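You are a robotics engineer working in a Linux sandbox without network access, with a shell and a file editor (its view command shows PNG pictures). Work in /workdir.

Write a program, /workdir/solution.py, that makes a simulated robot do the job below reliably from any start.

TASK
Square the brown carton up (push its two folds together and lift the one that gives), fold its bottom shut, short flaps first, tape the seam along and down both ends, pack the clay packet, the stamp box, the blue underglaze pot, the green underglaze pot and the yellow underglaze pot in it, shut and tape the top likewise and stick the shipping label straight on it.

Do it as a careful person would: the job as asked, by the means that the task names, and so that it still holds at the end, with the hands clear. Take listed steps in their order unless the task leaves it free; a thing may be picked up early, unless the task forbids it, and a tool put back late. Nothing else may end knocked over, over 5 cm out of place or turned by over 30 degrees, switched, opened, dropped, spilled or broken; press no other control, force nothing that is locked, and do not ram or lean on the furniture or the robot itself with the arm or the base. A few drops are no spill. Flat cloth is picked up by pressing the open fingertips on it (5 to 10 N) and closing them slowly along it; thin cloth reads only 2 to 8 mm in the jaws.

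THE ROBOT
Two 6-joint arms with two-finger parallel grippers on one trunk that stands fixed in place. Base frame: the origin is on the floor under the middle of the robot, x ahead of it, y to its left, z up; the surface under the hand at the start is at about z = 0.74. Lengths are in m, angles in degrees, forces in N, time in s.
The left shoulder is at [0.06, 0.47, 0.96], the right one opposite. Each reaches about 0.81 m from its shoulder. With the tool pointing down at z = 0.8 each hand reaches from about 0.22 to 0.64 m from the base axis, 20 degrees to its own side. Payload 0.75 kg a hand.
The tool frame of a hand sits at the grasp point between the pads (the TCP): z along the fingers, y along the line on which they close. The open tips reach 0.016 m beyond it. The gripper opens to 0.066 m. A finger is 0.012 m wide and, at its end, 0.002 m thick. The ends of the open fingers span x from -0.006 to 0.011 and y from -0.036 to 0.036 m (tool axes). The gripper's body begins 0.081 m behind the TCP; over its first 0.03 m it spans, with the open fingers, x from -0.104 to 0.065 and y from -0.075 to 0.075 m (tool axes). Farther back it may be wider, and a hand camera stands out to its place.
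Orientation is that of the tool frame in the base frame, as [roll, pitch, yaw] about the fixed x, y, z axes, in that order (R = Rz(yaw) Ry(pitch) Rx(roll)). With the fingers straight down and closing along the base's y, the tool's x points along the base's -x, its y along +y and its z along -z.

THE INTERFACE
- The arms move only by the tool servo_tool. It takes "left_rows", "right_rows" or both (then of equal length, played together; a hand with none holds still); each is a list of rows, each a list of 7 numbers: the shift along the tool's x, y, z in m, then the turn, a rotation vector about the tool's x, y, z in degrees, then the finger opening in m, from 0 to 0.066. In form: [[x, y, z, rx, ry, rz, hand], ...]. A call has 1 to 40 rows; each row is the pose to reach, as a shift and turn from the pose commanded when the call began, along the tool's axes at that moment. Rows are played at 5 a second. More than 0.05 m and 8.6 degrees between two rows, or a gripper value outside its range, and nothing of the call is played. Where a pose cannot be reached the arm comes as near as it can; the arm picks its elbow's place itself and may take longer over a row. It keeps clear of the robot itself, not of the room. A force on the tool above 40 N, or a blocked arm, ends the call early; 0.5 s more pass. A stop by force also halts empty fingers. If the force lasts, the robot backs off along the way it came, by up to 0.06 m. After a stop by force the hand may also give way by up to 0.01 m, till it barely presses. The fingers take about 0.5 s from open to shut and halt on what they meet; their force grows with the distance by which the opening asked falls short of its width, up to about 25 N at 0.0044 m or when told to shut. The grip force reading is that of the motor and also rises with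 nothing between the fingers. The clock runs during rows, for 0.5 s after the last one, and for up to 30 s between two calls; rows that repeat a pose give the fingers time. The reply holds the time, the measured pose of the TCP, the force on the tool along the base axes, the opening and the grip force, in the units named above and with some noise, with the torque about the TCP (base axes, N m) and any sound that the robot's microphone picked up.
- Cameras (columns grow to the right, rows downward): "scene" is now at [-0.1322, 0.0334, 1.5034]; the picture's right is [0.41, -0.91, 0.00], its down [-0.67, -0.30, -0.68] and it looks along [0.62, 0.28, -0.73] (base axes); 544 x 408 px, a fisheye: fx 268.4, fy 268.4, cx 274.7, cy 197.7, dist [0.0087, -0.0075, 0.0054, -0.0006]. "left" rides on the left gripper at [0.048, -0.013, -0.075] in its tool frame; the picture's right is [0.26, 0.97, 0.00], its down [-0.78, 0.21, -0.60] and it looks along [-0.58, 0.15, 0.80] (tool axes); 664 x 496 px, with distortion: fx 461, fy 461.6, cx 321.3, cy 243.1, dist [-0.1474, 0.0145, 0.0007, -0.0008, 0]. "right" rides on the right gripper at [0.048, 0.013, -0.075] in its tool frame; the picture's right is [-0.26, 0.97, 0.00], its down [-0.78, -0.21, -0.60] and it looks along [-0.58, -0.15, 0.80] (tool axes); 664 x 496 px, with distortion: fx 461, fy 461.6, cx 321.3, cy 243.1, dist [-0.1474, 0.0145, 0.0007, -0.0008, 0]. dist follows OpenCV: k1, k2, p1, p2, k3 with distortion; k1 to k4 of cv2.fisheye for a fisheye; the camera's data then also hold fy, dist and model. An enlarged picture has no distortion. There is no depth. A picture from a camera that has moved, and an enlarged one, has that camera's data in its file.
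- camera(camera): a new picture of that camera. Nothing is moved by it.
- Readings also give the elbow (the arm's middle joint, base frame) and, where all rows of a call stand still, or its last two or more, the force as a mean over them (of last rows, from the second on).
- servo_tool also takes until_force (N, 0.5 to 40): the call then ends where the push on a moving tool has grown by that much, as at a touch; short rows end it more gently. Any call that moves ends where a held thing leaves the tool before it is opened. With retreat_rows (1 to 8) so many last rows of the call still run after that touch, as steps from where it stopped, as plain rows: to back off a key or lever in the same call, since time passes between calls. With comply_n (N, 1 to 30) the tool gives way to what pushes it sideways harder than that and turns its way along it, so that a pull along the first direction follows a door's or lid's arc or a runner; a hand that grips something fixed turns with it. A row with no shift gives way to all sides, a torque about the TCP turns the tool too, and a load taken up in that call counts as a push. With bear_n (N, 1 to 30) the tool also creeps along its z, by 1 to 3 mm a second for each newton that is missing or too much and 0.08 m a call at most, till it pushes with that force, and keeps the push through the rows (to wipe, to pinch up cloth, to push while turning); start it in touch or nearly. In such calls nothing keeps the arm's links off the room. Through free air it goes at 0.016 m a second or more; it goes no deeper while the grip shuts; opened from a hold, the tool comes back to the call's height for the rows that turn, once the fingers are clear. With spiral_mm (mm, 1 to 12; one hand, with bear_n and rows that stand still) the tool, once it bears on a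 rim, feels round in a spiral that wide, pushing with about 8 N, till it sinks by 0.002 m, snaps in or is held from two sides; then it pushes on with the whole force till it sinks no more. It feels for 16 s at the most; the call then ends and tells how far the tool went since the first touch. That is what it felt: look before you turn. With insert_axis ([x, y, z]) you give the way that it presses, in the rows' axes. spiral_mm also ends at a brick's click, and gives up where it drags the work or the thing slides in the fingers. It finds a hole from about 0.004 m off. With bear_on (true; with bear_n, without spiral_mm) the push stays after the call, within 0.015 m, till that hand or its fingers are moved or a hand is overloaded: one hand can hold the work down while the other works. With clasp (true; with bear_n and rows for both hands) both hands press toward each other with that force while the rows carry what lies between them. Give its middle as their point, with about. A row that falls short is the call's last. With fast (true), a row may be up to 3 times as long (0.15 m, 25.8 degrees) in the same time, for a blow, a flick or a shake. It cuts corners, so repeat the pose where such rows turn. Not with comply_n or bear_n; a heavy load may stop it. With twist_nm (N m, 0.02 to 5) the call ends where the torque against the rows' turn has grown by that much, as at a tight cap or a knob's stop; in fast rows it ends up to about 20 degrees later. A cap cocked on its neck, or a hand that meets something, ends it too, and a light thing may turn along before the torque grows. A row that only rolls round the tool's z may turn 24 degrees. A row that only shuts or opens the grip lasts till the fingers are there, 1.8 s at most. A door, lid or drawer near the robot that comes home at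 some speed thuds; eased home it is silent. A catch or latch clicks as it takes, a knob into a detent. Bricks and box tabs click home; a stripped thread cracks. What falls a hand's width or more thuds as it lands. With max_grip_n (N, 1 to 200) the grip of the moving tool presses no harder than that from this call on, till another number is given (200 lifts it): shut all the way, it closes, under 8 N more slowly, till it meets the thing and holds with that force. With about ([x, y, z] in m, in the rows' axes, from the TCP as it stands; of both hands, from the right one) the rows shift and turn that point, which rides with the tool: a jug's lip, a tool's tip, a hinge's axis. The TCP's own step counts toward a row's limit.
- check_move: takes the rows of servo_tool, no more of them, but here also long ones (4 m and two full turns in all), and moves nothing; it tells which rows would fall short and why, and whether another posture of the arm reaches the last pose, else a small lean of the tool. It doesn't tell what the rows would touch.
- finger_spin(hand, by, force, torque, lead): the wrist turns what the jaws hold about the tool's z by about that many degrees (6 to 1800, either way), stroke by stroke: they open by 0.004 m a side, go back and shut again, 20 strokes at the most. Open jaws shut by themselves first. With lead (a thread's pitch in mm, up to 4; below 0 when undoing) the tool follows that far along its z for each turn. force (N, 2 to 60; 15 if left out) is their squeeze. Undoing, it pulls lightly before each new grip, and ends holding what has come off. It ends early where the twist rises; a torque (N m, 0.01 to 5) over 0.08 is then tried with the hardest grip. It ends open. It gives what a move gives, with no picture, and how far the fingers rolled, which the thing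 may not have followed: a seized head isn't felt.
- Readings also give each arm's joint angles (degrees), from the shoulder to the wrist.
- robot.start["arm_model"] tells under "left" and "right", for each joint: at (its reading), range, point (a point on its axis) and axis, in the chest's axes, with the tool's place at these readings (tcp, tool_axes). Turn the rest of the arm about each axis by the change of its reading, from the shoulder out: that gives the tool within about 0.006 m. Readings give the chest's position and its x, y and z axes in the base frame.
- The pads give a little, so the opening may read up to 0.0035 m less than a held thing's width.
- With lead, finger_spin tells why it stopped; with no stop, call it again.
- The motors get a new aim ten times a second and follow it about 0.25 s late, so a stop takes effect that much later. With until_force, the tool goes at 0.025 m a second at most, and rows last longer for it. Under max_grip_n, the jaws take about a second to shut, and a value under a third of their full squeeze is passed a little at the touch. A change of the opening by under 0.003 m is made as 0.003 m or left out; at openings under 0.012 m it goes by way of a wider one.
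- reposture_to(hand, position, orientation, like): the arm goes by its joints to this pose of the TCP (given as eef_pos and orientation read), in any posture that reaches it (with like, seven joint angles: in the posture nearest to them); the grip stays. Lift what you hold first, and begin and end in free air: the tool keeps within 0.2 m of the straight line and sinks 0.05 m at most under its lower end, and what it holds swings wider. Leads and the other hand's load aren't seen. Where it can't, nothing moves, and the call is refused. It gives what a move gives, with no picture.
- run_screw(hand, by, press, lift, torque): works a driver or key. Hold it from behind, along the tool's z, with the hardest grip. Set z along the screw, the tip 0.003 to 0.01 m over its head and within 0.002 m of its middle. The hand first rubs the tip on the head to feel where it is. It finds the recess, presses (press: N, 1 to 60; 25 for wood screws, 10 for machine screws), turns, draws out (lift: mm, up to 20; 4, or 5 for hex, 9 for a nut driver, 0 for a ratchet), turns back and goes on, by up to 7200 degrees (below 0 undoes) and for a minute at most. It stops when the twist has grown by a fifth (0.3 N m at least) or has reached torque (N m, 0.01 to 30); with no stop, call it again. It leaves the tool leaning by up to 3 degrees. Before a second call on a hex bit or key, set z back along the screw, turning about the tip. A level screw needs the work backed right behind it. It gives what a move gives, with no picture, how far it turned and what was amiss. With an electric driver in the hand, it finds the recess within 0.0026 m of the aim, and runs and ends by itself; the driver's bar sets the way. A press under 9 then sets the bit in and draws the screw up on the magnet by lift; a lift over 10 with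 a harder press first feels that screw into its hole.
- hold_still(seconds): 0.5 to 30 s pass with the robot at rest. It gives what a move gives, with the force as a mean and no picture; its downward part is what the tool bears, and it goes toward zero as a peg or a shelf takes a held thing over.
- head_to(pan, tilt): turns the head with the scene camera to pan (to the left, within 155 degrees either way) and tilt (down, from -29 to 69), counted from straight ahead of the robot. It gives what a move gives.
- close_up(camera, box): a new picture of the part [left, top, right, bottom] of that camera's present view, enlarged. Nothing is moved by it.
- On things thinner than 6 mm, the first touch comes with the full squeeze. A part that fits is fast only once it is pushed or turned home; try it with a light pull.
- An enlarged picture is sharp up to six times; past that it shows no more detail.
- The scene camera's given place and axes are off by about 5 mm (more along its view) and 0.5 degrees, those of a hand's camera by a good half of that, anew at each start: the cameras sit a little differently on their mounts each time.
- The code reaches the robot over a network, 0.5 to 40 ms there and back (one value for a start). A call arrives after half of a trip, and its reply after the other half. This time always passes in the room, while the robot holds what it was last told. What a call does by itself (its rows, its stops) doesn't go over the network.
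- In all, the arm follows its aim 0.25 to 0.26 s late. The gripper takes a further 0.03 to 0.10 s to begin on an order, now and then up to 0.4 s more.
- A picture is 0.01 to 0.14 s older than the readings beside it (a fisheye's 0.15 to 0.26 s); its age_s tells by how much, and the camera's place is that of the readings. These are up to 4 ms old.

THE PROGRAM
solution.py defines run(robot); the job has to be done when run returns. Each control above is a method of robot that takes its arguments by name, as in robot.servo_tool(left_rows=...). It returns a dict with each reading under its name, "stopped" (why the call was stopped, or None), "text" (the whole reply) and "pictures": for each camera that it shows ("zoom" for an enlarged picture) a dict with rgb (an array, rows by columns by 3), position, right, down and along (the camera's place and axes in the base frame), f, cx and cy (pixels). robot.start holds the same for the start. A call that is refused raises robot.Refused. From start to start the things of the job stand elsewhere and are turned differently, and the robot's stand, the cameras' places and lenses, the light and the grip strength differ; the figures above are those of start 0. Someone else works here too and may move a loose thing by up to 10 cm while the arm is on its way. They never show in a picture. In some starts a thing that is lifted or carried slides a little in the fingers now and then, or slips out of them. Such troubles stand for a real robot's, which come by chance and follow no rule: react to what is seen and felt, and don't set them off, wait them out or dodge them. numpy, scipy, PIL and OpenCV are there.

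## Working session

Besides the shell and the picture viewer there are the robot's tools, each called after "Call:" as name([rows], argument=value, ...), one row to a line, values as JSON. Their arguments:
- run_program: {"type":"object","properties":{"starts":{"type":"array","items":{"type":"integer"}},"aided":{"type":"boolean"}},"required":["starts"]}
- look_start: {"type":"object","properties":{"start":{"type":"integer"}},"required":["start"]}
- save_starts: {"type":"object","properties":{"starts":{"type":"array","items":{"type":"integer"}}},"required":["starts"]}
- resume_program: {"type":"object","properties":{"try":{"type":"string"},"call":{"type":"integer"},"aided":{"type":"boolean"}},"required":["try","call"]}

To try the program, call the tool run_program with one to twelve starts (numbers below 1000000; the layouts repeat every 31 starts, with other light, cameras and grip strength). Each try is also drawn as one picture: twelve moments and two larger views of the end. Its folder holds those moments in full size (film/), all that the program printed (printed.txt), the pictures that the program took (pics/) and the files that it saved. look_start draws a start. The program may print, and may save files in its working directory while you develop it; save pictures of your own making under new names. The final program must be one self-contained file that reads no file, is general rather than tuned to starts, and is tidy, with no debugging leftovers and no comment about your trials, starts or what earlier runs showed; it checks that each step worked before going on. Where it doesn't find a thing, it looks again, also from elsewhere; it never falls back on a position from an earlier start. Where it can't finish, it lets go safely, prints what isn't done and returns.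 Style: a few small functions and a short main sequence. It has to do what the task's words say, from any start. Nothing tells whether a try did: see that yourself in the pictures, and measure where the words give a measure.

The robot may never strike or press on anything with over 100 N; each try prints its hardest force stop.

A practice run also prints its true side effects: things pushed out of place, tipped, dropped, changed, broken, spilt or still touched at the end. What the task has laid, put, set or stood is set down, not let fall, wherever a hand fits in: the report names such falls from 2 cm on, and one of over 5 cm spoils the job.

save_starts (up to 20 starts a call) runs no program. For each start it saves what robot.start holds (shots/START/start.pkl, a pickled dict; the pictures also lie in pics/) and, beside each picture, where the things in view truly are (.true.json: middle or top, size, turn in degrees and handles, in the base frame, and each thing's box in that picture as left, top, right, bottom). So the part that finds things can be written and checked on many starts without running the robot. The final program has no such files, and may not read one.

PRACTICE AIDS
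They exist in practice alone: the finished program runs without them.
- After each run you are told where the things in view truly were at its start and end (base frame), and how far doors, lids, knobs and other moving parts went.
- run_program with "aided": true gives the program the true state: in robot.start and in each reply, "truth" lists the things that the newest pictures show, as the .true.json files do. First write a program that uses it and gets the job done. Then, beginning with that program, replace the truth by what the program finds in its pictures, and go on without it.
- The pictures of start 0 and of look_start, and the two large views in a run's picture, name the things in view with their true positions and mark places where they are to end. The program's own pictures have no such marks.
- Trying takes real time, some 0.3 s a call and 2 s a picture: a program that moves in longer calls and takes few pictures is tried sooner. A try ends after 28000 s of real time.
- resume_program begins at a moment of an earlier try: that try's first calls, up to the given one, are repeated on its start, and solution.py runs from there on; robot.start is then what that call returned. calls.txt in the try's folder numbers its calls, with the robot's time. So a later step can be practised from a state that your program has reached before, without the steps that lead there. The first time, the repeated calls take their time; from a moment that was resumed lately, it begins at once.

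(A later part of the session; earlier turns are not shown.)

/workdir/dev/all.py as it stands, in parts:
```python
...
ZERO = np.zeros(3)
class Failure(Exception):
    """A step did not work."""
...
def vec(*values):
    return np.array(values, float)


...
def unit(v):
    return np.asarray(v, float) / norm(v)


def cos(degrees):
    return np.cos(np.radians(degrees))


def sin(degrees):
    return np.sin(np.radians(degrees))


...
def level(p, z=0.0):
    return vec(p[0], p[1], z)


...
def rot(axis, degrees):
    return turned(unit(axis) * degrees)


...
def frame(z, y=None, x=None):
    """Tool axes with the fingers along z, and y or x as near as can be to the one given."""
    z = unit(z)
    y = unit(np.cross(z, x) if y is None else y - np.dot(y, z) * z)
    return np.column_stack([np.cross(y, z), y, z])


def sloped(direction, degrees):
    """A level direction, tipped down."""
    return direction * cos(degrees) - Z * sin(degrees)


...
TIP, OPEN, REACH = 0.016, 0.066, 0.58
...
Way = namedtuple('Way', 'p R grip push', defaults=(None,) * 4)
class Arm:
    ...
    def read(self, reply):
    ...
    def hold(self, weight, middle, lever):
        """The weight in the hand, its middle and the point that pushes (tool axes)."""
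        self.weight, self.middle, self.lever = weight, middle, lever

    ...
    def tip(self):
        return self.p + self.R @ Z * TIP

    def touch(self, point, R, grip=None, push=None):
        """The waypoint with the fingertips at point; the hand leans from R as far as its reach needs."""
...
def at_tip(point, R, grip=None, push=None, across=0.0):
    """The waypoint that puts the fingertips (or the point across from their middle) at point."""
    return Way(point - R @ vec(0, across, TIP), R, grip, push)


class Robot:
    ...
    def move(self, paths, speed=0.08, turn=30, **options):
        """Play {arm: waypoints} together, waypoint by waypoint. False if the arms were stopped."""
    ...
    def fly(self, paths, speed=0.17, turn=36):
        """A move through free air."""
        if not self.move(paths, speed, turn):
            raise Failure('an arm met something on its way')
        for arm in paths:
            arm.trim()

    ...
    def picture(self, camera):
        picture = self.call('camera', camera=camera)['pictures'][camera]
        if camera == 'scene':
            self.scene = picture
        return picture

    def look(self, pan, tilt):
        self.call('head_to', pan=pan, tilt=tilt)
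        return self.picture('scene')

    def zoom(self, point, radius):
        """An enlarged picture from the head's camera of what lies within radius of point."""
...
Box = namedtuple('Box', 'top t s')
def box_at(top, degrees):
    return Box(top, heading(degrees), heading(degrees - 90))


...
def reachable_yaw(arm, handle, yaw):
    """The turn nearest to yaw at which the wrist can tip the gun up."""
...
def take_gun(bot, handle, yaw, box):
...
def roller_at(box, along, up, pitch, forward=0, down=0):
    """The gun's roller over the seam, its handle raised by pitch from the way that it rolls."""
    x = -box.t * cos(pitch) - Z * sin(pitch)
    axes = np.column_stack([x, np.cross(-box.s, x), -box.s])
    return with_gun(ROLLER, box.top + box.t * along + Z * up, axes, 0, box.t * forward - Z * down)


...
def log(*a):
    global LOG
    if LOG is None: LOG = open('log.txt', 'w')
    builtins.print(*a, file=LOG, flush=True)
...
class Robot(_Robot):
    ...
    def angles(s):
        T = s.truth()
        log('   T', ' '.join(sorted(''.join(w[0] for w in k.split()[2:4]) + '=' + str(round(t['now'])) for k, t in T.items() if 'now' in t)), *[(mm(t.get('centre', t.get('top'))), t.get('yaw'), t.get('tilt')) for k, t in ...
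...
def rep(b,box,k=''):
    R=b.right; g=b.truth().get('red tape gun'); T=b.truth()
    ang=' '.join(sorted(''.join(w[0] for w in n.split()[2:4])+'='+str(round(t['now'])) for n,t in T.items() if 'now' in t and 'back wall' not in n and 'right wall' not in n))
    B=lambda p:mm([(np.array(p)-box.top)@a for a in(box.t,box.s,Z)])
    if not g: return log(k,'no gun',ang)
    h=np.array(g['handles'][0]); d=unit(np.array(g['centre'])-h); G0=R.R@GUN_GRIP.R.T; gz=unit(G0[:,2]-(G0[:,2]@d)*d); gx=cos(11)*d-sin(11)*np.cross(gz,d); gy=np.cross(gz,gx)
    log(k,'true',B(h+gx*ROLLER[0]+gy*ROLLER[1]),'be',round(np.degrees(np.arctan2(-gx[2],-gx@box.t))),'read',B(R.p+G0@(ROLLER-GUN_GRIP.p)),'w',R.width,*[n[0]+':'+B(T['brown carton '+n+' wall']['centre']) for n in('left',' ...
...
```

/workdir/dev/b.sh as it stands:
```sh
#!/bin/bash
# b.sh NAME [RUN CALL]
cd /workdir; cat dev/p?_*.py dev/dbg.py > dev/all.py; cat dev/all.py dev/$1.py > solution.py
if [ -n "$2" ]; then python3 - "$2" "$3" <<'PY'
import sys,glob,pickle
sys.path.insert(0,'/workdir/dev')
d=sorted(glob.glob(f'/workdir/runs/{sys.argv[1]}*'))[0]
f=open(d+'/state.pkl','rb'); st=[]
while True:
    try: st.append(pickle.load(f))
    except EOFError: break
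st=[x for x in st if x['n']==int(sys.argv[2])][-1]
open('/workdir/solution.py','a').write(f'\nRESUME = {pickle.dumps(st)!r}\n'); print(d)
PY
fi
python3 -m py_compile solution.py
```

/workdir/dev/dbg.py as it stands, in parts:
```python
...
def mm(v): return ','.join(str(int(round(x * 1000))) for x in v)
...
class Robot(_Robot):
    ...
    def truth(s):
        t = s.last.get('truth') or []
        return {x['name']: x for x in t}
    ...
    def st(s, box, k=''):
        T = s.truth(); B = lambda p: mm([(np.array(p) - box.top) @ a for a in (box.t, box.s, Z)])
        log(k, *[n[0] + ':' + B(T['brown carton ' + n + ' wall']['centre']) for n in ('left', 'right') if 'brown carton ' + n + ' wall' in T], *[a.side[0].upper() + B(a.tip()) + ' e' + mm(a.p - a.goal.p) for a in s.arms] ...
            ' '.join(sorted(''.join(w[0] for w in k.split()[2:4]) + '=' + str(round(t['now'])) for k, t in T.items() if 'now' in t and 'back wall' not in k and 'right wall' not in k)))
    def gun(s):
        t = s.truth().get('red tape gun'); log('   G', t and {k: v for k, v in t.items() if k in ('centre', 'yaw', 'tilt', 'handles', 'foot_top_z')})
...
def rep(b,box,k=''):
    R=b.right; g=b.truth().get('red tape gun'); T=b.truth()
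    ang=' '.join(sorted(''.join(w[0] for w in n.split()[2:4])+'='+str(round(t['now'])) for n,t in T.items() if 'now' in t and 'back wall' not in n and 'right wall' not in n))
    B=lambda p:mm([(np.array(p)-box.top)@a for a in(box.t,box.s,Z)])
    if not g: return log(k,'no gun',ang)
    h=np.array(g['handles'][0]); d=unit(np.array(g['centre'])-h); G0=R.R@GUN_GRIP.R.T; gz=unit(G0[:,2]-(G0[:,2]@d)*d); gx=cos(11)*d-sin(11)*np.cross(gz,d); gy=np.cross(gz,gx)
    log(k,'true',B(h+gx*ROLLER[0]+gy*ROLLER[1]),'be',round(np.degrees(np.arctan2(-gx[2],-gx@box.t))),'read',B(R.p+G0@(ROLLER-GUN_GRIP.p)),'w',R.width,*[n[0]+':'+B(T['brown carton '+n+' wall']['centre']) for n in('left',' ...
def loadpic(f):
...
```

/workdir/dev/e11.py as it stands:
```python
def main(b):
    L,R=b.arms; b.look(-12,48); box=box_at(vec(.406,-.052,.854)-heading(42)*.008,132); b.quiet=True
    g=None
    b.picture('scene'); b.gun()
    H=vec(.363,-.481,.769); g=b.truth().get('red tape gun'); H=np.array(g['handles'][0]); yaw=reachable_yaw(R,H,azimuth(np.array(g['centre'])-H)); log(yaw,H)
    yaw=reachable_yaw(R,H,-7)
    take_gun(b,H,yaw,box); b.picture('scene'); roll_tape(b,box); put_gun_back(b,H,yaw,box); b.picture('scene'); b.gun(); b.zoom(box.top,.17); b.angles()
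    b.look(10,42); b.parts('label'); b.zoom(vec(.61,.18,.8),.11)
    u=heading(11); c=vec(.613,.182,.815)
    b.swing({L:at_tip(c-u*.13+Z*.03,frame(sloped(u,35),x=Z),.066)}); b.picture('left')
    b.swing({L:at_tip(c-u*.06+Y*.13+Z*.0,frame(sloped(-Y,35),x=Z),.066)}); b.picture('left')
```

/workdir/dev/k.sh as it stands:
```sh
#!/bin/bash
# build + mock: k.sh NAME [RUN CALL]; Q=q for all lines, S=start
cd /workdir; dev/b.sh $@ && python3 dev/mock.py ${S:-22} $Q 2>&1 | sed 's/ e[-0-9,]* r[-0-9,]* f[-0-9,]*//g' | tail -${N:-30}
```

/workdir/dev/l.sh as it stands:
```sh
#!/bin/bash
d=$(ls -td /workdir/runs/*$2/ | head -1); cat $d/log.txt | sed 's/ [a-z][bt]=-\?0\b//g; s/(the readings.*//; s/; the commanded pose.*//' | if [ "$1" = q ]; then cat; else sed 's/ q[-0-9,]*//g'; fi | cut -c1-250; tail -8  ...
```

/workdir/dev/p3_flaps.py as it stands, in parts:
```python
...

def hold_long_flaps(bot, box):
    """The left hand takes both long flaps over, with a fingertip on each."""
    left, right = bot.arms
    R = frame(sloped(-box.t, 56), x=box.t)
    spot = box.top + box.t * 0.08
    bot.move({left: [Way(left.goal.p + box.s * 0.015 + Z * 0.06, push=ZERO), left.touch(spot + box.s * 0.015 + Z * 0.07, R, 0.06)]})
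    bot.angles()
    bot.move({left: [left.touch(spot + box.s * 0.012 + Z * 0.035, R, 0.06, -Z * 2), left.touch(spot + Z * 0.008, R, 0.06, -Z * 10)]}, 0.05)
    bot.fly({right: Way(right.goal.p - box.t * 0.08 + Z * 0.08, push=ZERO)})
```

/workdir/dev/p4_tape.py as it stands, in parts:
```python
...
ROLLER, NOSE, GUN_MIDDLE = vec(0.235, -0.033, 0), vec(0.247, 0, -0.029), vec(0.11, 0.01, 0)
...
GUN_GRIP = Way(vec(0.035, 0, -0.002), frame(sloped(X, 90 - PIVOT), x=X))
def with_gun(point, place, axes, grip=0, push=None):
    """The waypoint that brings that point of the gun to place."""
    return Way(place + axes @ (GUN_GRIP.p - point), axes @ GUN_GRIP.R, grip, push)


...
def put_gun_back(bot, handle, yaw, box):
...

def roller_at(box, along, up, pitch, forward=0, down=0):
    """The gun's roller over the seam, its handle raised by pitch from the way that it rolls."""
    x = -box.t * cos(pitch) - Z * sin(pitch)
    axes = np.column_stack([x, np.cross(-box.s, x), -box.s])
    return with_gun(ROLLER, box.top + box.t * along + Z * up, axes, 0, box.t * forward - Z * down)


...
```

Call:
resume_program(try="059_start22", call=296, aided=true)

```text
start 22: the program crashed; ended at 584 s after 3 calls; force stops 0; side effects: carton back top is still touched; carton front top is still touched; picture: runs/060_start22/film.png
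truly, at the start (base frame, m): brown carton middle [0.429, -0.042, 0.742], turned -90.0 degrees; clay packet middle [0.393, 0.279, 0.759], turned 7.0 degrees; brown carton inside top [0.38, -0.042, 0.818], turned -90.0 degrees; stamp box middle [0.492, 0.137, 0.756], turned -51.0 degrees; blue underglaze pot middle [0.34, 0.128, 0.763], turned -78.0 degrees; green underglaze pot middle [0.501, 0.263, 0.763], turned 10.0 degrees; yellow underglaze pot middle [0.318, 0.215, 0.763], turned 116.0 degrees; shipping label middle [0.613, 0.182, 0.815], turned -79.0 degrees; brown carton left bottom flap middle [0.339, -0.007, 0.748], turned to 0.0 degrees (shut 90.0, open 0.0); brown carton front bottom flap middle [0.335, -0.042, 0.742], turned to 0.0 degrees (shut 90.0, open 0.0); label feeder middle [0.639, 0.186, 0.777], turned -79.0 degrees; brown carton left wall middle [0.429, -0.007, 0.748], turned to 2.0 degrees (shut 90.0, open 0.0); brown carton back bottom flap middle [0.335, -0.192, 0.751], turned to 0.0 degrees (shut 90.0, open 0.0); brown carton left top flap middle [0.519, -0.007, 0.748], turned to 0.0 degrees (shut 90.0, open 0.0); brown carton back wall middle [0.429, -0.192, 0.751], turned to 178.0 degrees (shut 90.0, open 0.0); middle mould piece middle [0.5, 0.579, 0.779], turned -85.0 degrees
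truly, at the end (base frame, m): brown carton middle [0.464, -0.002, 0.797], turned -50.0 degrees; clay packet middle [0.364, 0.012, 0.766], turned 123.0 degrees; brown carton inside top [0.405, -0.051, 0.748], turned -50.0 degrees; stamp box middle [0.462, -0.106, 0.763], turned -47.0 degrees; blue underglaze pot middle [0.385, -0.1, 0.768], turned 150.0 degrees; green underglaze pot middle [0.395, -0.042, 0.766], turned 49.0 degrees; yellow underglaze pot middle [0.457, -0.03, 0.768], turned 159.0 degrees; shipping label middle [0.613, 0.182, 0.815], turned -79.0 degrees; brown carton left top flap middle [0.361, 0.004, 0.849], turned to 90.0 degrees (shut 90.0, open 0.0); brown carton left wall middle [0.336, 0.033, 0.797], turned to 87.5 degrees (shut 90.0, open 0.0); brown carton back top flap middle [0.379, -0.081, 0.853], turned to 90.3 degrees (shut 90.0, open 0.0); brown carton right top flap middle [0.453, -0.111, 0.846], turned to 94.3 degrees (shut 90.0, open 0.0); brown carton front top flap middle [0.435, -0.026, 0.86], turned to 79.1 degrees (shut 90.0, open 0.0); brown carton back wall middle [0.35, -0.105, 0.797], turned to 92.5 degrees (shut 90.0, open 0.0); brown carton left bottom flap middle [0.361, 0.004, 0.745], turned to 89.7 degrees (shut 90.0, open 0.0); brown carton right wall middle [0.478, -0.14, 0.797], turned to 87.5 degrees (shut 90.0, open 0.0)
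truly, parts that move: brown carton left bottom flap turns from 90 (shut) to 0 (open) degrees: 0 at the start, 0 to 91.3 on the way, 89.7 at the end; brown carton front bottom flap turns from 90 (shut) to 0 (open) degrees: 0 at the start, 0 to 90.3 on the way, 89.8 at the end; brown carton left wall turns from 90 (shut) to 0 (open) degrees: 2 at the start, 2 to 87.5 on the way, 87.5 at the end; brown carton back bottom flap turns from 90 (shut) to 0 (open) degrees: 0 at the start, 0 to 90 on the way, 90 at the end; brown carton left top flap turns from 90 (shut) to 0 (open) degrees: 0 at the start, -74.9 to 146.5 on the way, 90 at the end; brown carton back wall turns from 90 (shut) to 0 (open) degrees: 178 at the start, 92.5 to 178 on the way, 92.5 at the end; brown carton right top flap turns from 90 (shut) to 0 (open) degrees: -50 at the start, -50.8 to 156.4 on the way, 94.3 at the end; brown carton right wall turns from 90 (shut) to 0 (open) degrees: 87.4 at the start, 87.4 to 87.5 on the way, 87.5 at the end
Traceback (most recent call last):
  File "solution.py", line 677, in run
    try: main(b)
         ~~~~^^^
  File "solution.py", line 698, in main
    H=vec(.363,-.481,.769); g=b.truth().get('red tape gun'); H=np.array(g['handles'][0]); yaw=reachable_yaw(R,H,azimuth(np.array(g['centre'])-H)); log(yaw,H)
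                                                                        ~^^^^^^^^^^^
TypeError: 'NoneType' object is not subscriptable
```

```bash
cd /workdir; dev/l.sh; python3 dev/m.py - 2 600
```

```text
   G None
  File "solution.py", line 677, in run
    try: main(b)
         ~~~~^^^
  File "solution.py", line 698, in main
    H=vec(.363,-.481,.769); g=b.truth().get('red tape gun'); H=np.array(g['handles'][0]); yaw=reachable_yaw(R,H,azimuth(np.array(g['centre'])-H)); log(yaw,H)
                                                                        ~^^^^^^^^^^^
TypeError: 'NoneType' object is not subscriptable
/workdir/runs/060_start22 2
```

View /workdir/tmp/m.png

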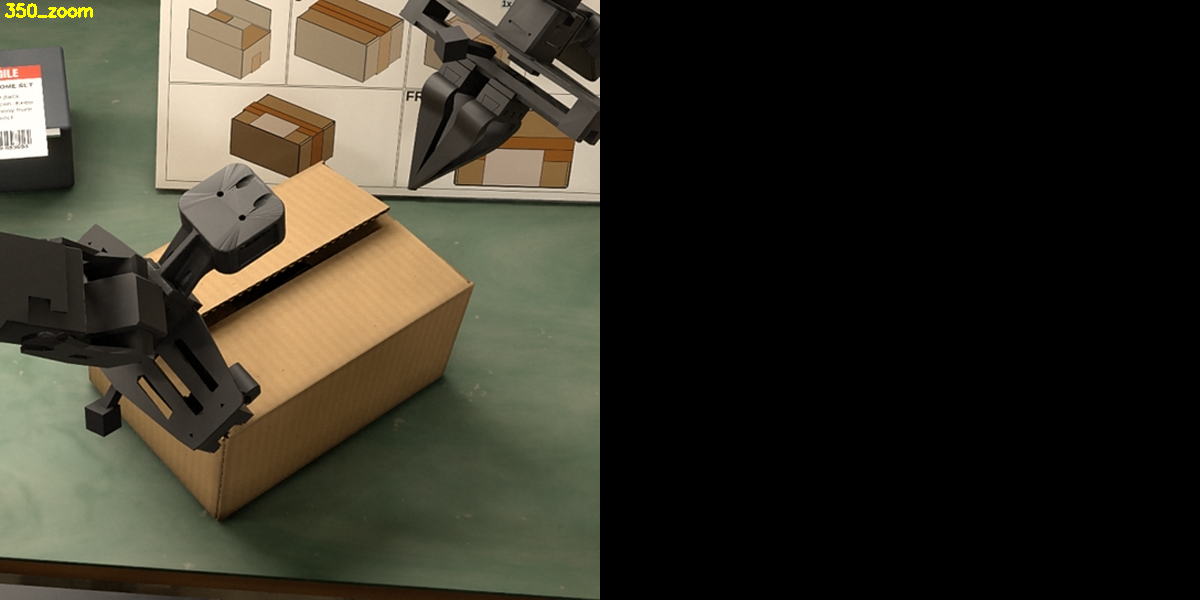

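```bash
cd /workdir; sed -i '/g=b.truth().get/d; s/yaw=reachable_yaw(R,H,-7)/H=vec(.362,-.482,.769); yaw=reachable_yaw(R,H,-17); log(yaw)/' dev/e11.py; Q=q dev/k.sh e11 059 296
```

```text
/workdir/runs/059_start22
   ! no IK 318 right 11 208,159,983 d 0.605
```

Call:
resume_program(try="059_start22", call=296, aided=true)

```text
start 22: the program ran to its end; ended at 671 s after 37 calls; force stops 1, the hardest at 41 N; side effects: carton back top is still touched; picture: runs/061_start22/film.png
truly, at the start (base frame, m): brown carton middle [0.429, -0.042, 0.742], turned -90.0 degrees; clay packet middle [0.393, 0.279, 0.759], turned 7.0 degrees; brown carton inside top [0.38, -0.042, 0.818], turned -90.0 degrees; stamp box middle [0.492, 0.137, 0.756], turned -51.0 degrees; blue underglaze pot middle [0.34, 0.128, 0.763], turned -78.0 degrees; green underglaze pot middle [0.501, 0.263, 0.763], turned 10.0 degrees; yellow underglaze pot middle [0.318, 0.215, 0.763], turned 116.0 degrees; shipping label middle [0.613, 0.182, 0.815], turned -79.0 degrees; brown carton left bottom flap middle [0.339, -0.007, 0.748], turned to 0.0 degrees (shut 90.0, open 0.0); brown carton front bottom flap middle [0.335, -0.042, 0.742], turned to 0.0 degrees (shut 90.0, open 0.0); label feeder middle [0.639, 0.186, 0.777], turned -79.0 degrees; brown carton left wall middle [0.429, -0.007, 0.748], turned to 2.0 degrees (shut 90.0, open 0.0); brown carton back bottom flap middle [0.335, -0.192, 0.751], turned to 0.0 degrees (shut 90.0, open 0.0); brown carton left top flap middle [0.519, -0.007, 0.748], turned to 0.0 degrees (shut 90.0, open 0.0); brown carton back wall middle [0.429, -0.192, 0.751], turned to 178.0 degrees (shut 90.0, open 0.0); middle mould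 piece middle [0.5, 0.579, 0.779], turned -85.0 degrees
truly, at the end (base frame, m): brown carton middle [0.52, 0.043, 0.797], turned -112.0 degrees; shipping label middle [0.614, 0.182, 0.818], turned -79.0 degrees; brown carton back top flap middle [0.407, 0.082, 0.87], turned to 62.8 degrees (shut 90.0, open 0.0); brown carton left top flap middle [0.477, 0.137, 0.85], turned to 88.4 degrees (shut 90.0, open 0.0); brown carton back wall middle [0.376, 0.095, 0.797], turned to 92.6 degrees (shut 90.0, open 0.0); brown carton front top flap middle [0.505, 0.049, 0.887], turned to 26.1 degrees (shut 90.0, open 0.0); brown carton left wall middle [0.49, 0.173, 0.797], turned to 87.4 degrees (shut 90.0, open 0.0); brown carton right top flap middle [0.419, 0.001, 0.846], turned to 94.1 degrees (shut 90.0, open 0.0); brown carton back bottom flap middle [0.411, 0.08, 0.742], turned to 90.0 degrees (shut 90.0, open 0.0); brown carton right wall middle [0.406, -0.035, 0.797], turned to 87.4 degrees (shut 90.0, open 0.0); red tape gun middle [0.474, -0.503, 0.769], turned -18.0 degrees; label feeder middle [0.639, 0.186, 0.777], turned -79.0 degrees; leaflet middle [0.704, -0.16, 0.873], turned -88.0 degrees
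truly, parts that move: brown carton left bottom flap turns from 90 (shut) to 0 (open) degrees: 0 at the start, 0 to 0 on the way, 0 at the end; brown carton front bottom flap turns from 90 (shut) to 0 (open) degrees: 0 at the start, 0 to 90 on the way, 90 at the end; brown carton left wall turns from 90 (shut) to 0 (open) degrees: 2 at the start, 2 to 87.5 on the way, 87.4 at the end; brown carton back bottom flap turns from 90 (shut) to 0 (open) degrees: 0 at the start, 0 to 90 on the way, 90 at the end; brown carton left top flap turns from 90 (shut) to 0 (open) degrees: 0 at the start, 0 to 90 on the way, 88.4 at the end; brown carton back wall turns from 90 (shut) to 0 (open) degrees: 178 at the start, 92.5 to 178 on the way, 92.6 at the end; brown carton back top flap turns from 90 (shut) to 0 (open) degrees: 90.3 at the start, 52.7 to 90.3 on the way, 62.8 at the end; brown carton right top flap turns from 90 (shut) to 0 (open) degrees: 94.3 at the start, 94.1 to 94.3 on the way, 94.1 at the end
```

```bash
cd /workdir; dev/l.sh; python3 dev/m.py - 2 600 $(ls runs/061*/pics | grep -v scene | grep png | tail -4 | cut -d_ -f1)
```

```text
   G None
-17
(-0.122, -0.045, 108, 6) true -126,16,-59 be 107 read -110,1,-47 w 0.0226 l:109,12,-57 r:-114,3,-57 bt=90 fb=90 ft=79 lt=90 lw=87 rb=90 rt=94
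(-0.106, 0.018, 100, 0, 8) true -126,14,-9 be 97 read -121,-11,-3 w 0.0219 l:109,12,-57 r:-114,3,-57 bt=90 fb=90 ft=79 lt=90 lw=87 rb=90 rt=94
   ! 313 heard: rip
(-0.01, 0.018, 82, 2, 8) true -124,-4,-1 be 63 read -71,-11,-1 w 0.0295 l:109,12,-57 r:-114,3,-57 bt=90 fb=90 ft=79 lt=90 lw=87 rb=90 rt=94
   ! 315 heard: snap
(0.085, 0.018, 44, 2, 6) true 105,-33,-26 be 50 read 102,-8,-5 w 0.0217 l:118,215,-57 r:-20,39,-57 bt=53 fb=90 ft=7 lt=88 lw=87 rb=90 rt=94
   ! no IK 318 right 11 208,159,983 d 0.605
(0.124, -0.04, 26, -8, 2) true 116,-25,-73 be 29 read 121,-2,-56 w 0.0217 l:114,210,-57 r:5,14,-57 bt=90 fb=90 ft=26 lt=90 lw=87 rb=90 rt=94
(0.124, -0.04, 58, -6) true 120,-43,-70 be 60 read 102,-1,-47 w 0.022 l:114,210,-57 r:5,14,-57 bt=90 fb=90 ft=26 lt=90 lw=87 rb=90 rt=94
   G {'centre': [0.474, -0.503, 0.769], 'yaw': -18.0, 'tilt': 0, 'foot_top_z': [0.74, 0.798], 'handles': [[0.38, -0.49, 0.769]]}
   T bb=90 bt=53 bw=93 ft=26 lt=90 lw=87 rt=94 rw=87 ('517,40,797', -109.0, 90)
   P label feeder [0.639, 0.186, 0.777] [0.12, 0.118, 0.075] -79.0 0 [0.74, 0.815]
   ! 333 stopped in row 22 (left hand): the force on the tool passed its limit at 41 N 
333 L p418,133,884 e0,0,0 r0,0,0 f-2,2,4 w66 |
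FAILURE an arm met something on its way [('main', 702), ('swing', 257), ('fly', 243)]
/workdir/runs/061_start22 4
```

View /workdir/tmp/m.png

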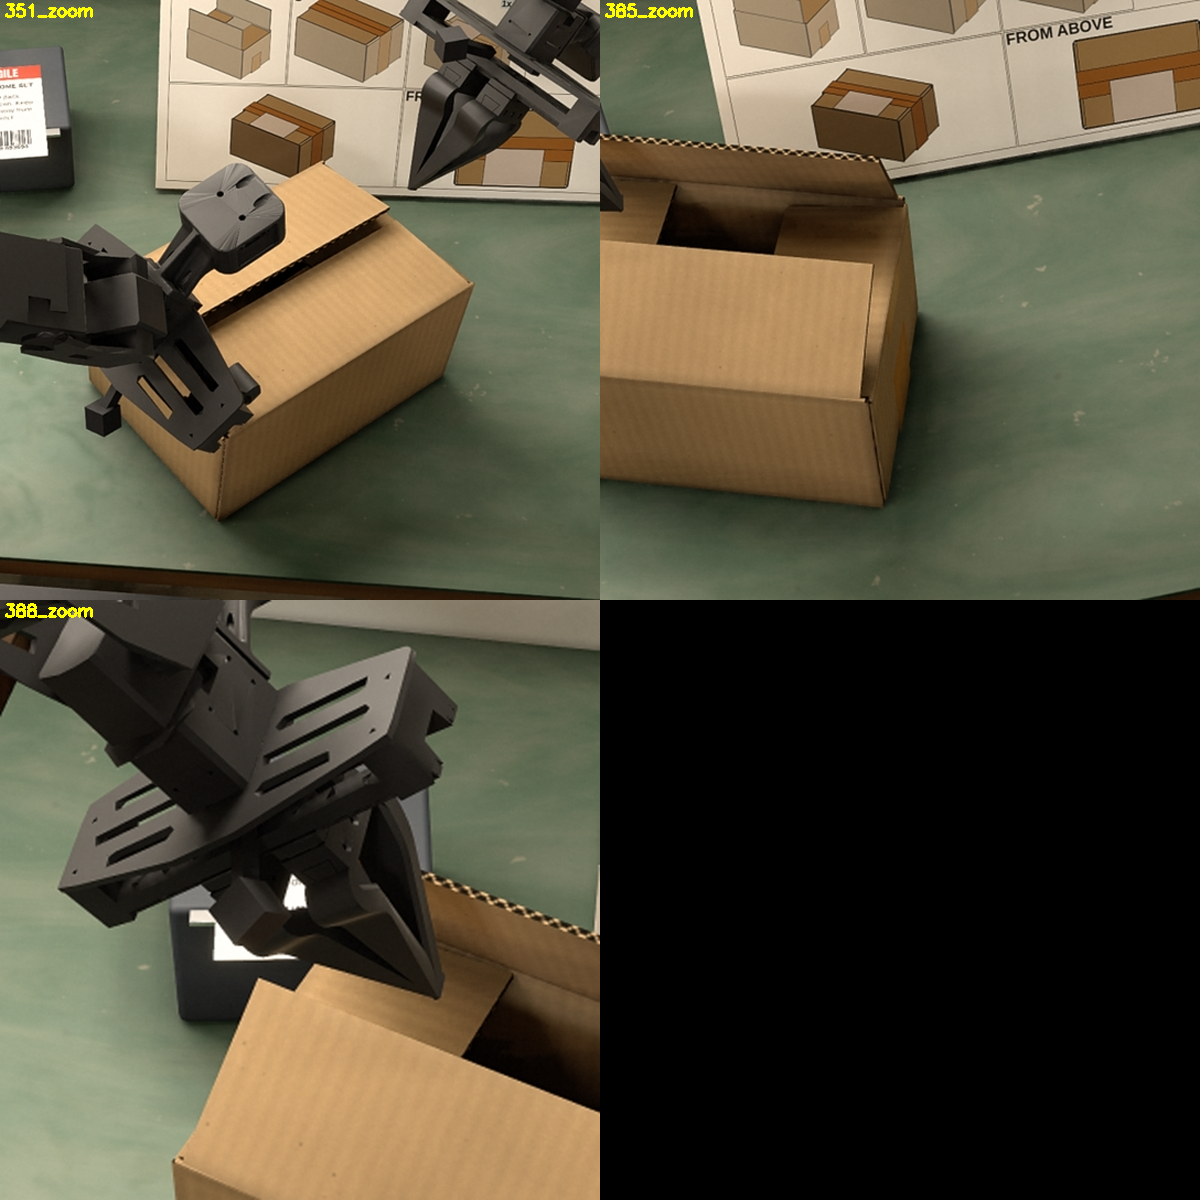

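```bash
cd /workdir
cat > dev/e15.py <<'E'
def main(b):
    L,R=b.arms; b.look(-12,48); box=box_at(vec(.406,-.052,.854),131); b.quiet=True
    b.picture('left'); log(L); b.angles()
    w0=L.goal
    for roll in (-4,4,8,0):
        b.move({L:at_tip(L.goal.p+L.goal.R@Z*TIP,rot(box.t,roll)@w0.R)}); b.picture('scene'); log(roll,L); b.angles()
    Rh=frame(sloped(-box.t,56),x=box.t); spot=box.top+box.t*.08
    b.move({L:[L.touch(spot+Z*.012,Rh,.06,ZERO),L.touch(spot+Z*.012,Rh,.03,ZERO),Way(),L.touch(spot+Z*.005,Rh,.03,-Z*10)]}); b.picture('scene'); log(L); b.angles(); b.picture('left')
    H=vec(.362,-.482,.769); yaw=reachable_yaw(R,H,-17)
    take_gun(b,H,yaw,box)
    for pose in ((-.17,.05,102),(-.115,.05,102),(-.15,0,106)):
        b.fly({R:roller_at(box,*pose)},.12); b.zoom(box.top-box.t*.1+Z*.05,.15); rep(b,box,pose); b.picture('left')
E
dev/b.sh e15 059 296
```

```text
/workdir/runs/059_start22
```

Call:
resume_program(try="059_start22", call=296, aided=true)

```text
start 22: the program ran to its end; ended at 620 s after 32 calls; force stops 0; side effects: carton back top is still touched; tape gun is still touched; picture: runs/062_start22/film.png
truly, at the start (base frame, m): brown carton middle [0.429, -0.042, 0.742], turned -90.0 degrees; clay packet middle [0.393, 0.279, 0.759], turned 7.0 degrees; brown carton inside top [0.38, -0.042, 0.818], turned -90.0 degrees; stamp box middle [0.492, 0.137, 0.756], turned -51.0 degrees; blue underglaze pot middle [0.34, 0.128, 0.763], turned -78.0 degrees; green underglaze pot middle [0.501, 0.263, 0.763], turned 10.0 degrees; yellow underglaze pot middle [0.318, 0.215, 0.763], turned 116.0 degrees; shipping label middle [0.613, 0.182, 0.815], turned -79.0 degrees; brown carton left bottom flap middle [0.339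, -0.007, 0.748], turned to 0.0 degrees (shut 90.0, open 0.0); brown carton front bottom flap middle [0.335, -0.042, 0.742], turned to 0.0 degrees (shut 90.0, open 0.0); label feeder middle [0.639, 0.186, 0.777], turned -79.0 degrees; brown carton left wall middle [0.429, -0.007, 0.748], turned to 2.0 degrees (shut 90.0, open 0.0); brown carton back bottom flap middle [0.335, -0.192, 0.751], turned to 0.0 degrees (shut 90.0, open 0.0); brown carton left top flap middle [0.519, -0.007, 0.748], turned to 0.0 degrees (shut 90.0, open 0.0); brown carton back wall middle [0.429, -0.192, 0.751], turned to 178.0 degrees (shut 90.0, open 0.0); middle mould piece middle [0.5, 0.579, 0.779], turned -85.0 degrees
truly, at the end (base frame, m): brown carton middle [0.477, -0.004, 0.798], turned -53.0 degrees; yellow underglaze pot middle [0.468, -0.031, 0.768], turned 155.0 degrees; shipping label middle [0.613, 0.182, 0.815], turned -79.0 degrees; brown carton left top flap middle [0.374, 0.007, 0.85], turned to 88.5 degrees (shut 90.0, open 0.0); brown carton back top flap middle [0.384, -0.081, 0.871], turned to 61.3 degrees (shut 90.0, open 0.0); red tape gun middle [0.561, -0.23, 0.973], turned 101.0 degrees; brown carton left wall middle [0.35, 0.037, 0.797], turned to 87.4 degrees (shut 90.0, open 0.0); brown carton front top flap middle [0.457, -0.019, 0.882], turned to 41.0 degrees (shut 90.0, open 0.0); brown carton back wall middle [0.358, -0.101, 0.797], turned to 92.6 degrees (shut 90.0, open 0.0); brown carton right top flap middle [0.46, -0.113, 0.846], turned to 94.3 degrees (shut 90.0, open 0.0); brown carton right wall middle [0.484, -0.142, 0.797], turned to 87.4 degrees (shut 90.0, open 0.0); leaflet middle [0.704, -0.16, 0.873], turned -88.0 degrees; label feeder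 middle [0.639, 0.186, 0.777], turned -79.0 degrees
truly, parts that move: brown carton left bottom flap turns from 90 (shut) to 0 (open) degrees: 0 at the start, 0 to 0 on the way, 0 at the end; brown carton front bottom flap turns from 90 (shut) to 0 (open) degrees: 0 at the start, 0 to 90 on the way, 90 at the end; brown carton left wall turns from 90 (shut) to 0 (open) degrees: 2 at the start, 2 to 87.5 on the way, 87.4 at the end; brown carton back bottom flap turns from 90 (shut) to 0 (open) degrees: 0 at the start, 0 to 0 on the way, 0 at the end; brown carton left top flap turns from 90 (shut) to 0 (open) degrees: 0 at the start, 0 to 90.9 on the way, 88.5 at the end; brown carton back wall turns from 90 (shut) to 0 (open) degrees: 178 at the start, 92.5 to 178 on the way, 92.6 at the end; brown carton back top flap turns from 90 (shut) to 0 (open) degrees: 90.3 at the start, 59.7 to 90.4 on the way, 61.3 at the end; brown carton right top flap turns from 90 (shut) to 0 (open) degrees: 94.3 at the start, 94.3 to 94.3 on the way, 94.3 at the end
```

```bash
cd /workdir; dev/l.sh; python3 dev/m.py - 3 540 left zoom
```

```text
L p328,1,873 e-9,-4,1 r0,-1,-1 f-3,5,20 w60 |
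   T bt=90 bw=92 fb=90 ft=79 lt=90 lw=88 rb=90 rt=94 rw=88 ('464,-2,797', -50.0, 90)
-4 L p328,0,875 e-8,-3,3 r0,0,0 f-7,12,20 w60 |
   T bt=90 bw=92 fb=90 ft=52 lt=90 lw=88 rb=90 rt=94 rw=88 ('464,-2,797', -50.0, 90)
4 L p329,1,871 e-9,-4,-1 r0,-1,-1 f-1,-4,10 w60 |
   T bt=90 bw=92 fb=90 ft=41 lt=91 lw=88 rb=90 rt=94 rw=88 ('464,-2,797', -50.0, 90)
8 L p329,2,873 e-9,-4,1 r1,-1,-1 f-2,-3,12 w60 |
   T bt=90 bw=92 fb=90 ft=41 lt=91 lw=88 rb=90 rt=94 rw=88 ('464,-2,797', -50.0, 90)
0 L p330,1,873 e-7,-4,0 r-1,0,0 f-5,7,16 w60 |
   T bt=90 bw=92 fb=90 ft=41 lt=90 lw=88 rb=90 rt=94 rw=88 ('464,-2,797', -50.0, 90)
L p347,9,890 e-1,-6,18 r-2,-1,1 f-5,7,28 w34 |
   T bt=60 bw=92 fb=90 ft=41 lt=88 lw=88 rb=90 rt=94 rw=88 ('477,-3,798', -53.0, 90)
(-0.17, 0.05, 102) true -170,15,45 be 102 read -170,-4,48 w 0.0217 l:104,16,-57 r:-119,0,-57 bt=61 ft=41 lt=88 lw=87 rt=94
(-0.115, 0.05, 102) true -122,21,44 be 103 read -123,2,46 w 0.0217 l:104,16,-57 r:-119,0,-57 bt=61 ft=41 lt=88 lw=87 rt=94
(-0.15, 0, 106) true -148,20,-1 be 106 read -145,2,3 w 0.0217 l:104,16,-57 r:-119,0,-57 bt=61 ft=41 lt=88 lw=87 rt=94
/workdir/runs/062_start22 9
```

View /workdir/tmp/m.png

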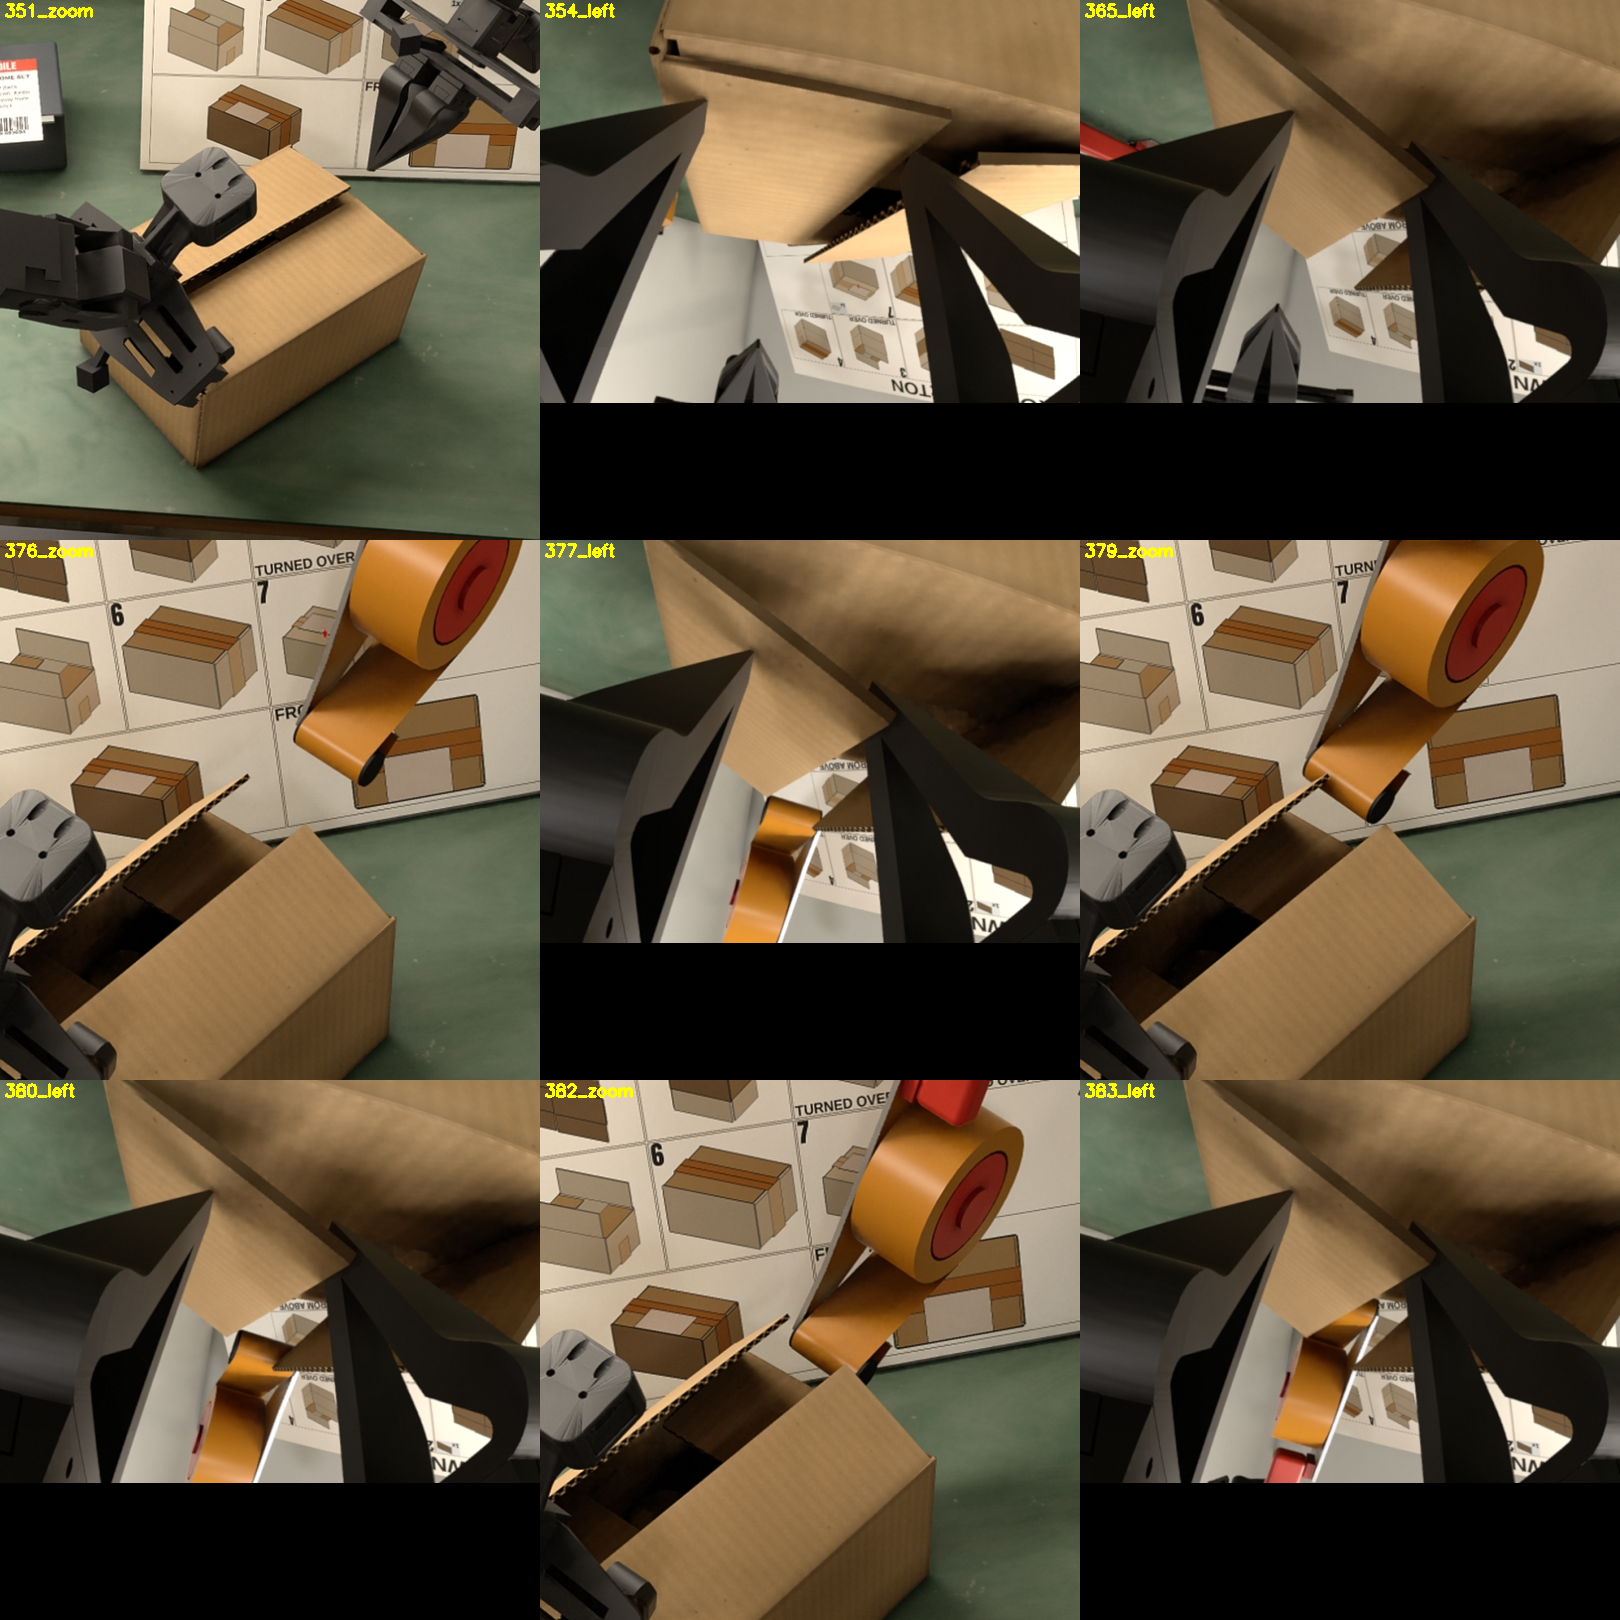

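```bash
cd /workdir
tail -9 runs/059_start22/calls.txt | tr '\n' ';'
python3 - <<'E'
s=open('dev/p3_flaps.py').read()
a=s.index('def hold_long_flaps')
s=s[:a]+'''def hold_long_flaps(bot, box):
    """The left hand slides along its flap and spreads its fingers over the seam, to hold both flaps down."""
    left, right = bot.arms
    R = frame(sloped(-box.t, 56), x=box.t)
    spot = level(box.top + box.t * 0.08, left.tip()[2])
    bot.move({left: [Way(push=-Z * 3)] + [at_tip(spot + box.s * (0.024 - opening / 2), R, opening) for opening in (0, 0.016, 0.032, 0.048)]}, 0.04)
    bot.move({left: Way(push=-Z * 11)})
    bot.fly({right: [Way(push=ZERO), Way(right.goal.p - box.t * 0.08 + Z * 0.08)]})
'''
open('dev/p3_flaps.py','w').write(s)
s=open('dev/p4_tape.py').read()
a=s.index('def roller_at')
s=s[:a]+'''class Roller:
    """Steers the gun's roller in the carton's axes: along the seam, across it and up."""

    def __init__(self, bot, box):
        self.bot, self.arm, self.top = bot, bot.right, box.top
        self.axes = np.column_stack([box.t, box.s, Z])
        self.at, self.pitch, self.push = None, None, ZERO

    def felt(self):
        return (self.arm.p + self.arm.R @ self.arm.lever - self.top) @ self.axes

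    def way(self):
        """The handle is raised by pitch from the way that the gun rolls."""
        t, s, _ = self.axes.T
        x = -t * cos(self.pitch) - Z * sin(self.pitch)
        return with_gun(ROLLER, self.top + self.axes @ self.at, np.column_stack([x, np.cross(-s, x), -s]), 0, self.axes @ self.push)

    def go(self, step=ZERO, pitch=None, push=None, speed=0.045):
        self.at = self.at + step
        self.pitch = self.pitch if pitch is None else pitch
        self.push = self.push if push is None else push
        if not self.bot.move({self.arm: self.way()}, speed):
            raise Failure('the tape gun is stuck')
        rep(self.bot, Box(self.top, *self.axes.T[:2]), mm(self.at) + ' ' + str(self.pitch))

    def bear(self, push):
        """Creep along push till the roller bears on the carton with that force."""
        way = unit(push)
        for _ in range(6):
            before = self.felt()
            self.go(way * ((before - self.at) @ way), push=push)
            if (self.felt() - before) @ way < 0.002:
                return
        raise Failure('the roller does not meet the carton')

    def find_edge(self, step):
        """Roll on till the roller drops round the edge."""
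        way = unit(self.push)
        for _ in range(12):
            self.go(step)
            if (self.felt() - self.at) @ way > 0.008:
                return
        raise Failure('the roller does not come round the edge')


def roll_tape(bot, box):
    """Up the far end, along the seam and down the near end, the left hand keeping the carton shut and in place."""
    left, right = bot.arms
    roller = Roller(bot, box)
    roller.at, roller.pitch = vec(-0.07, 0, 0.05), 100
    bot.fly({right: roller.way()}, 0.12)
    bot.zoom(box.top - box.t * 0.07, 0.13)
    roller.go(-Y * (true_roller(bot, box)[1]))
    roller.go(vec(-0.09, 0, 0), 104, speed=0.12)
    roller.go(vec(0, 0, -0.09), 108, speed=0.12)
    roller.go(X * 0.015)
    roller.bear(X * 6)
    roller.go(Z * 0.025)
    roller.find_edge(Z * 0.007)
    roller.go(vec(0.018, 0, 0), 102, vec(2, 0, -3))
    roller.bear(-Z * 8)
    bot.zoom(box.top - box.t * 0.07, 0.13)
    roller.go(vec(0.1, -true_roller(bot, box)[1], 0), 82, vec(2, 0, -8))
    slant = frame(sloped(rot(Z, -39) @ -box.t, 50), x=-X)
    bot.fly({left: [Way(push=ZERO), Way(left.goal.p + Z * 0.03 + box.t * 0.02), Way(left.goal.p + Z * 0.05 + box.t * 0.06 + box.s * 0.12),
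                    left.touch(box.top + box.s * 0.16 + Z * 0.05, slant, 0)]})
    roller.bear(-Z * 8)
    bot.zoom(box.top, 0.15)
    roller.go(vec(0.045, -true_roller(bot, box)[1], 0), 62, vec(2, 0, -7))
    roller.go(X * 0.035, 44)
    spot = box.top - box.t * 0.02 + box.s * 0.02
    bot.fly({left: left.touch(spot + Z * 0.04, slant)})
    bot.move({left: left.touch(spot + Z * 0.003, slant, 0, -Z * 12)}, 0.04)
    roller.go(X * 0.01, 30)
    roller.bear(-Z * 7)
    bot.zoom(box.top, 0.2)
    roller.find_edge(X * 0.007)
    roller.go(-Z * 0.02, 27, vec(-3, 0, -2))
    roller.bear(-X * 8)
    roller.go(-Z * 0.035)
    roller.go(pitch=60, push=-X * 5)
    roller.go(X * 0.04, push=ZERO, speed=0.1)
    roller.go(Z * 0.11, 75, speed=0.12)
    bot.fly({left: [Way(push=ZERO), Way(left.goal.p + Z * 0.03), Way(left.goal.p + Z * 0.1 + Y * 0.15)]})
'''
open('dev/p4_tape.py','w').write(s)
s=open('dev/dbg.py').read()
s+='''def true_roller(b,box):
    b.picture('scene'); R=b.right; g=b.truth().get('red tape gun')
    h=np.array(g['handles'][0]); d=unit(np.array(g['centre'])-h); G0=R.R@GUN_GRIP.R.T; gz=unit(G0[:,2]-(G0[:,2]@d)*d); gx=cos(11)*d-sin(11)*np.cross(gz,d); gy=np.cross(gz,gx)
    return (h+gx*ROLLER[0]+gy*ROLLER[1]-box.top)@np.column_stack([box.t,box.s,Z])
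'''
s=s.replace("*[n[0]+':'+B(T['brown carton '+n+' wall']['centre']) for n in('left','right') if 'brown carton '+n+' wall' in T],ang)","*[n[0]+':'+B(T['brown carton '+n+' wall']['centre']) for n in('left',) if 'brown carton '+n+' wall' in T],*[x for x in ang.split() if not 86<int(x[3:])<96])")
open('dev/dbg.py','w').write(s)
E
cat > dev/e15.py <<'E'
def main(b):
    L,R=b.arms; b.look(-12,48); b.quiet=True
    box=box_at(vec(.406,-.052,.854),131)
    hold_long_flaps(b,box); b.picture('left'); b.picture('scene'); b.st(box)
    H=vec(.362,-.482,.769); yaw=reachable_yaw(R,H,-17)
    take_gun(b,H,yaw,box); roll_tape(b,box); put_gun_back(b,H,yaw,box); b.picture('scene'); b.gun(); b.zoom(box.top,.17); b.angles()
E
dev/b.sh e15 059 291
```

```text
288 562.7 s servo_tool;289 564.2 s servo_tool;290 568.8 s servo_tool;291 577.3 s hold_still;292 577.3 s close_up;293 579.7 s servo_tool;294 581.6 s servo_tool;295 583.0 s servo_tool;296 583.0 s close_up;/workdir/runs/059_start22
```

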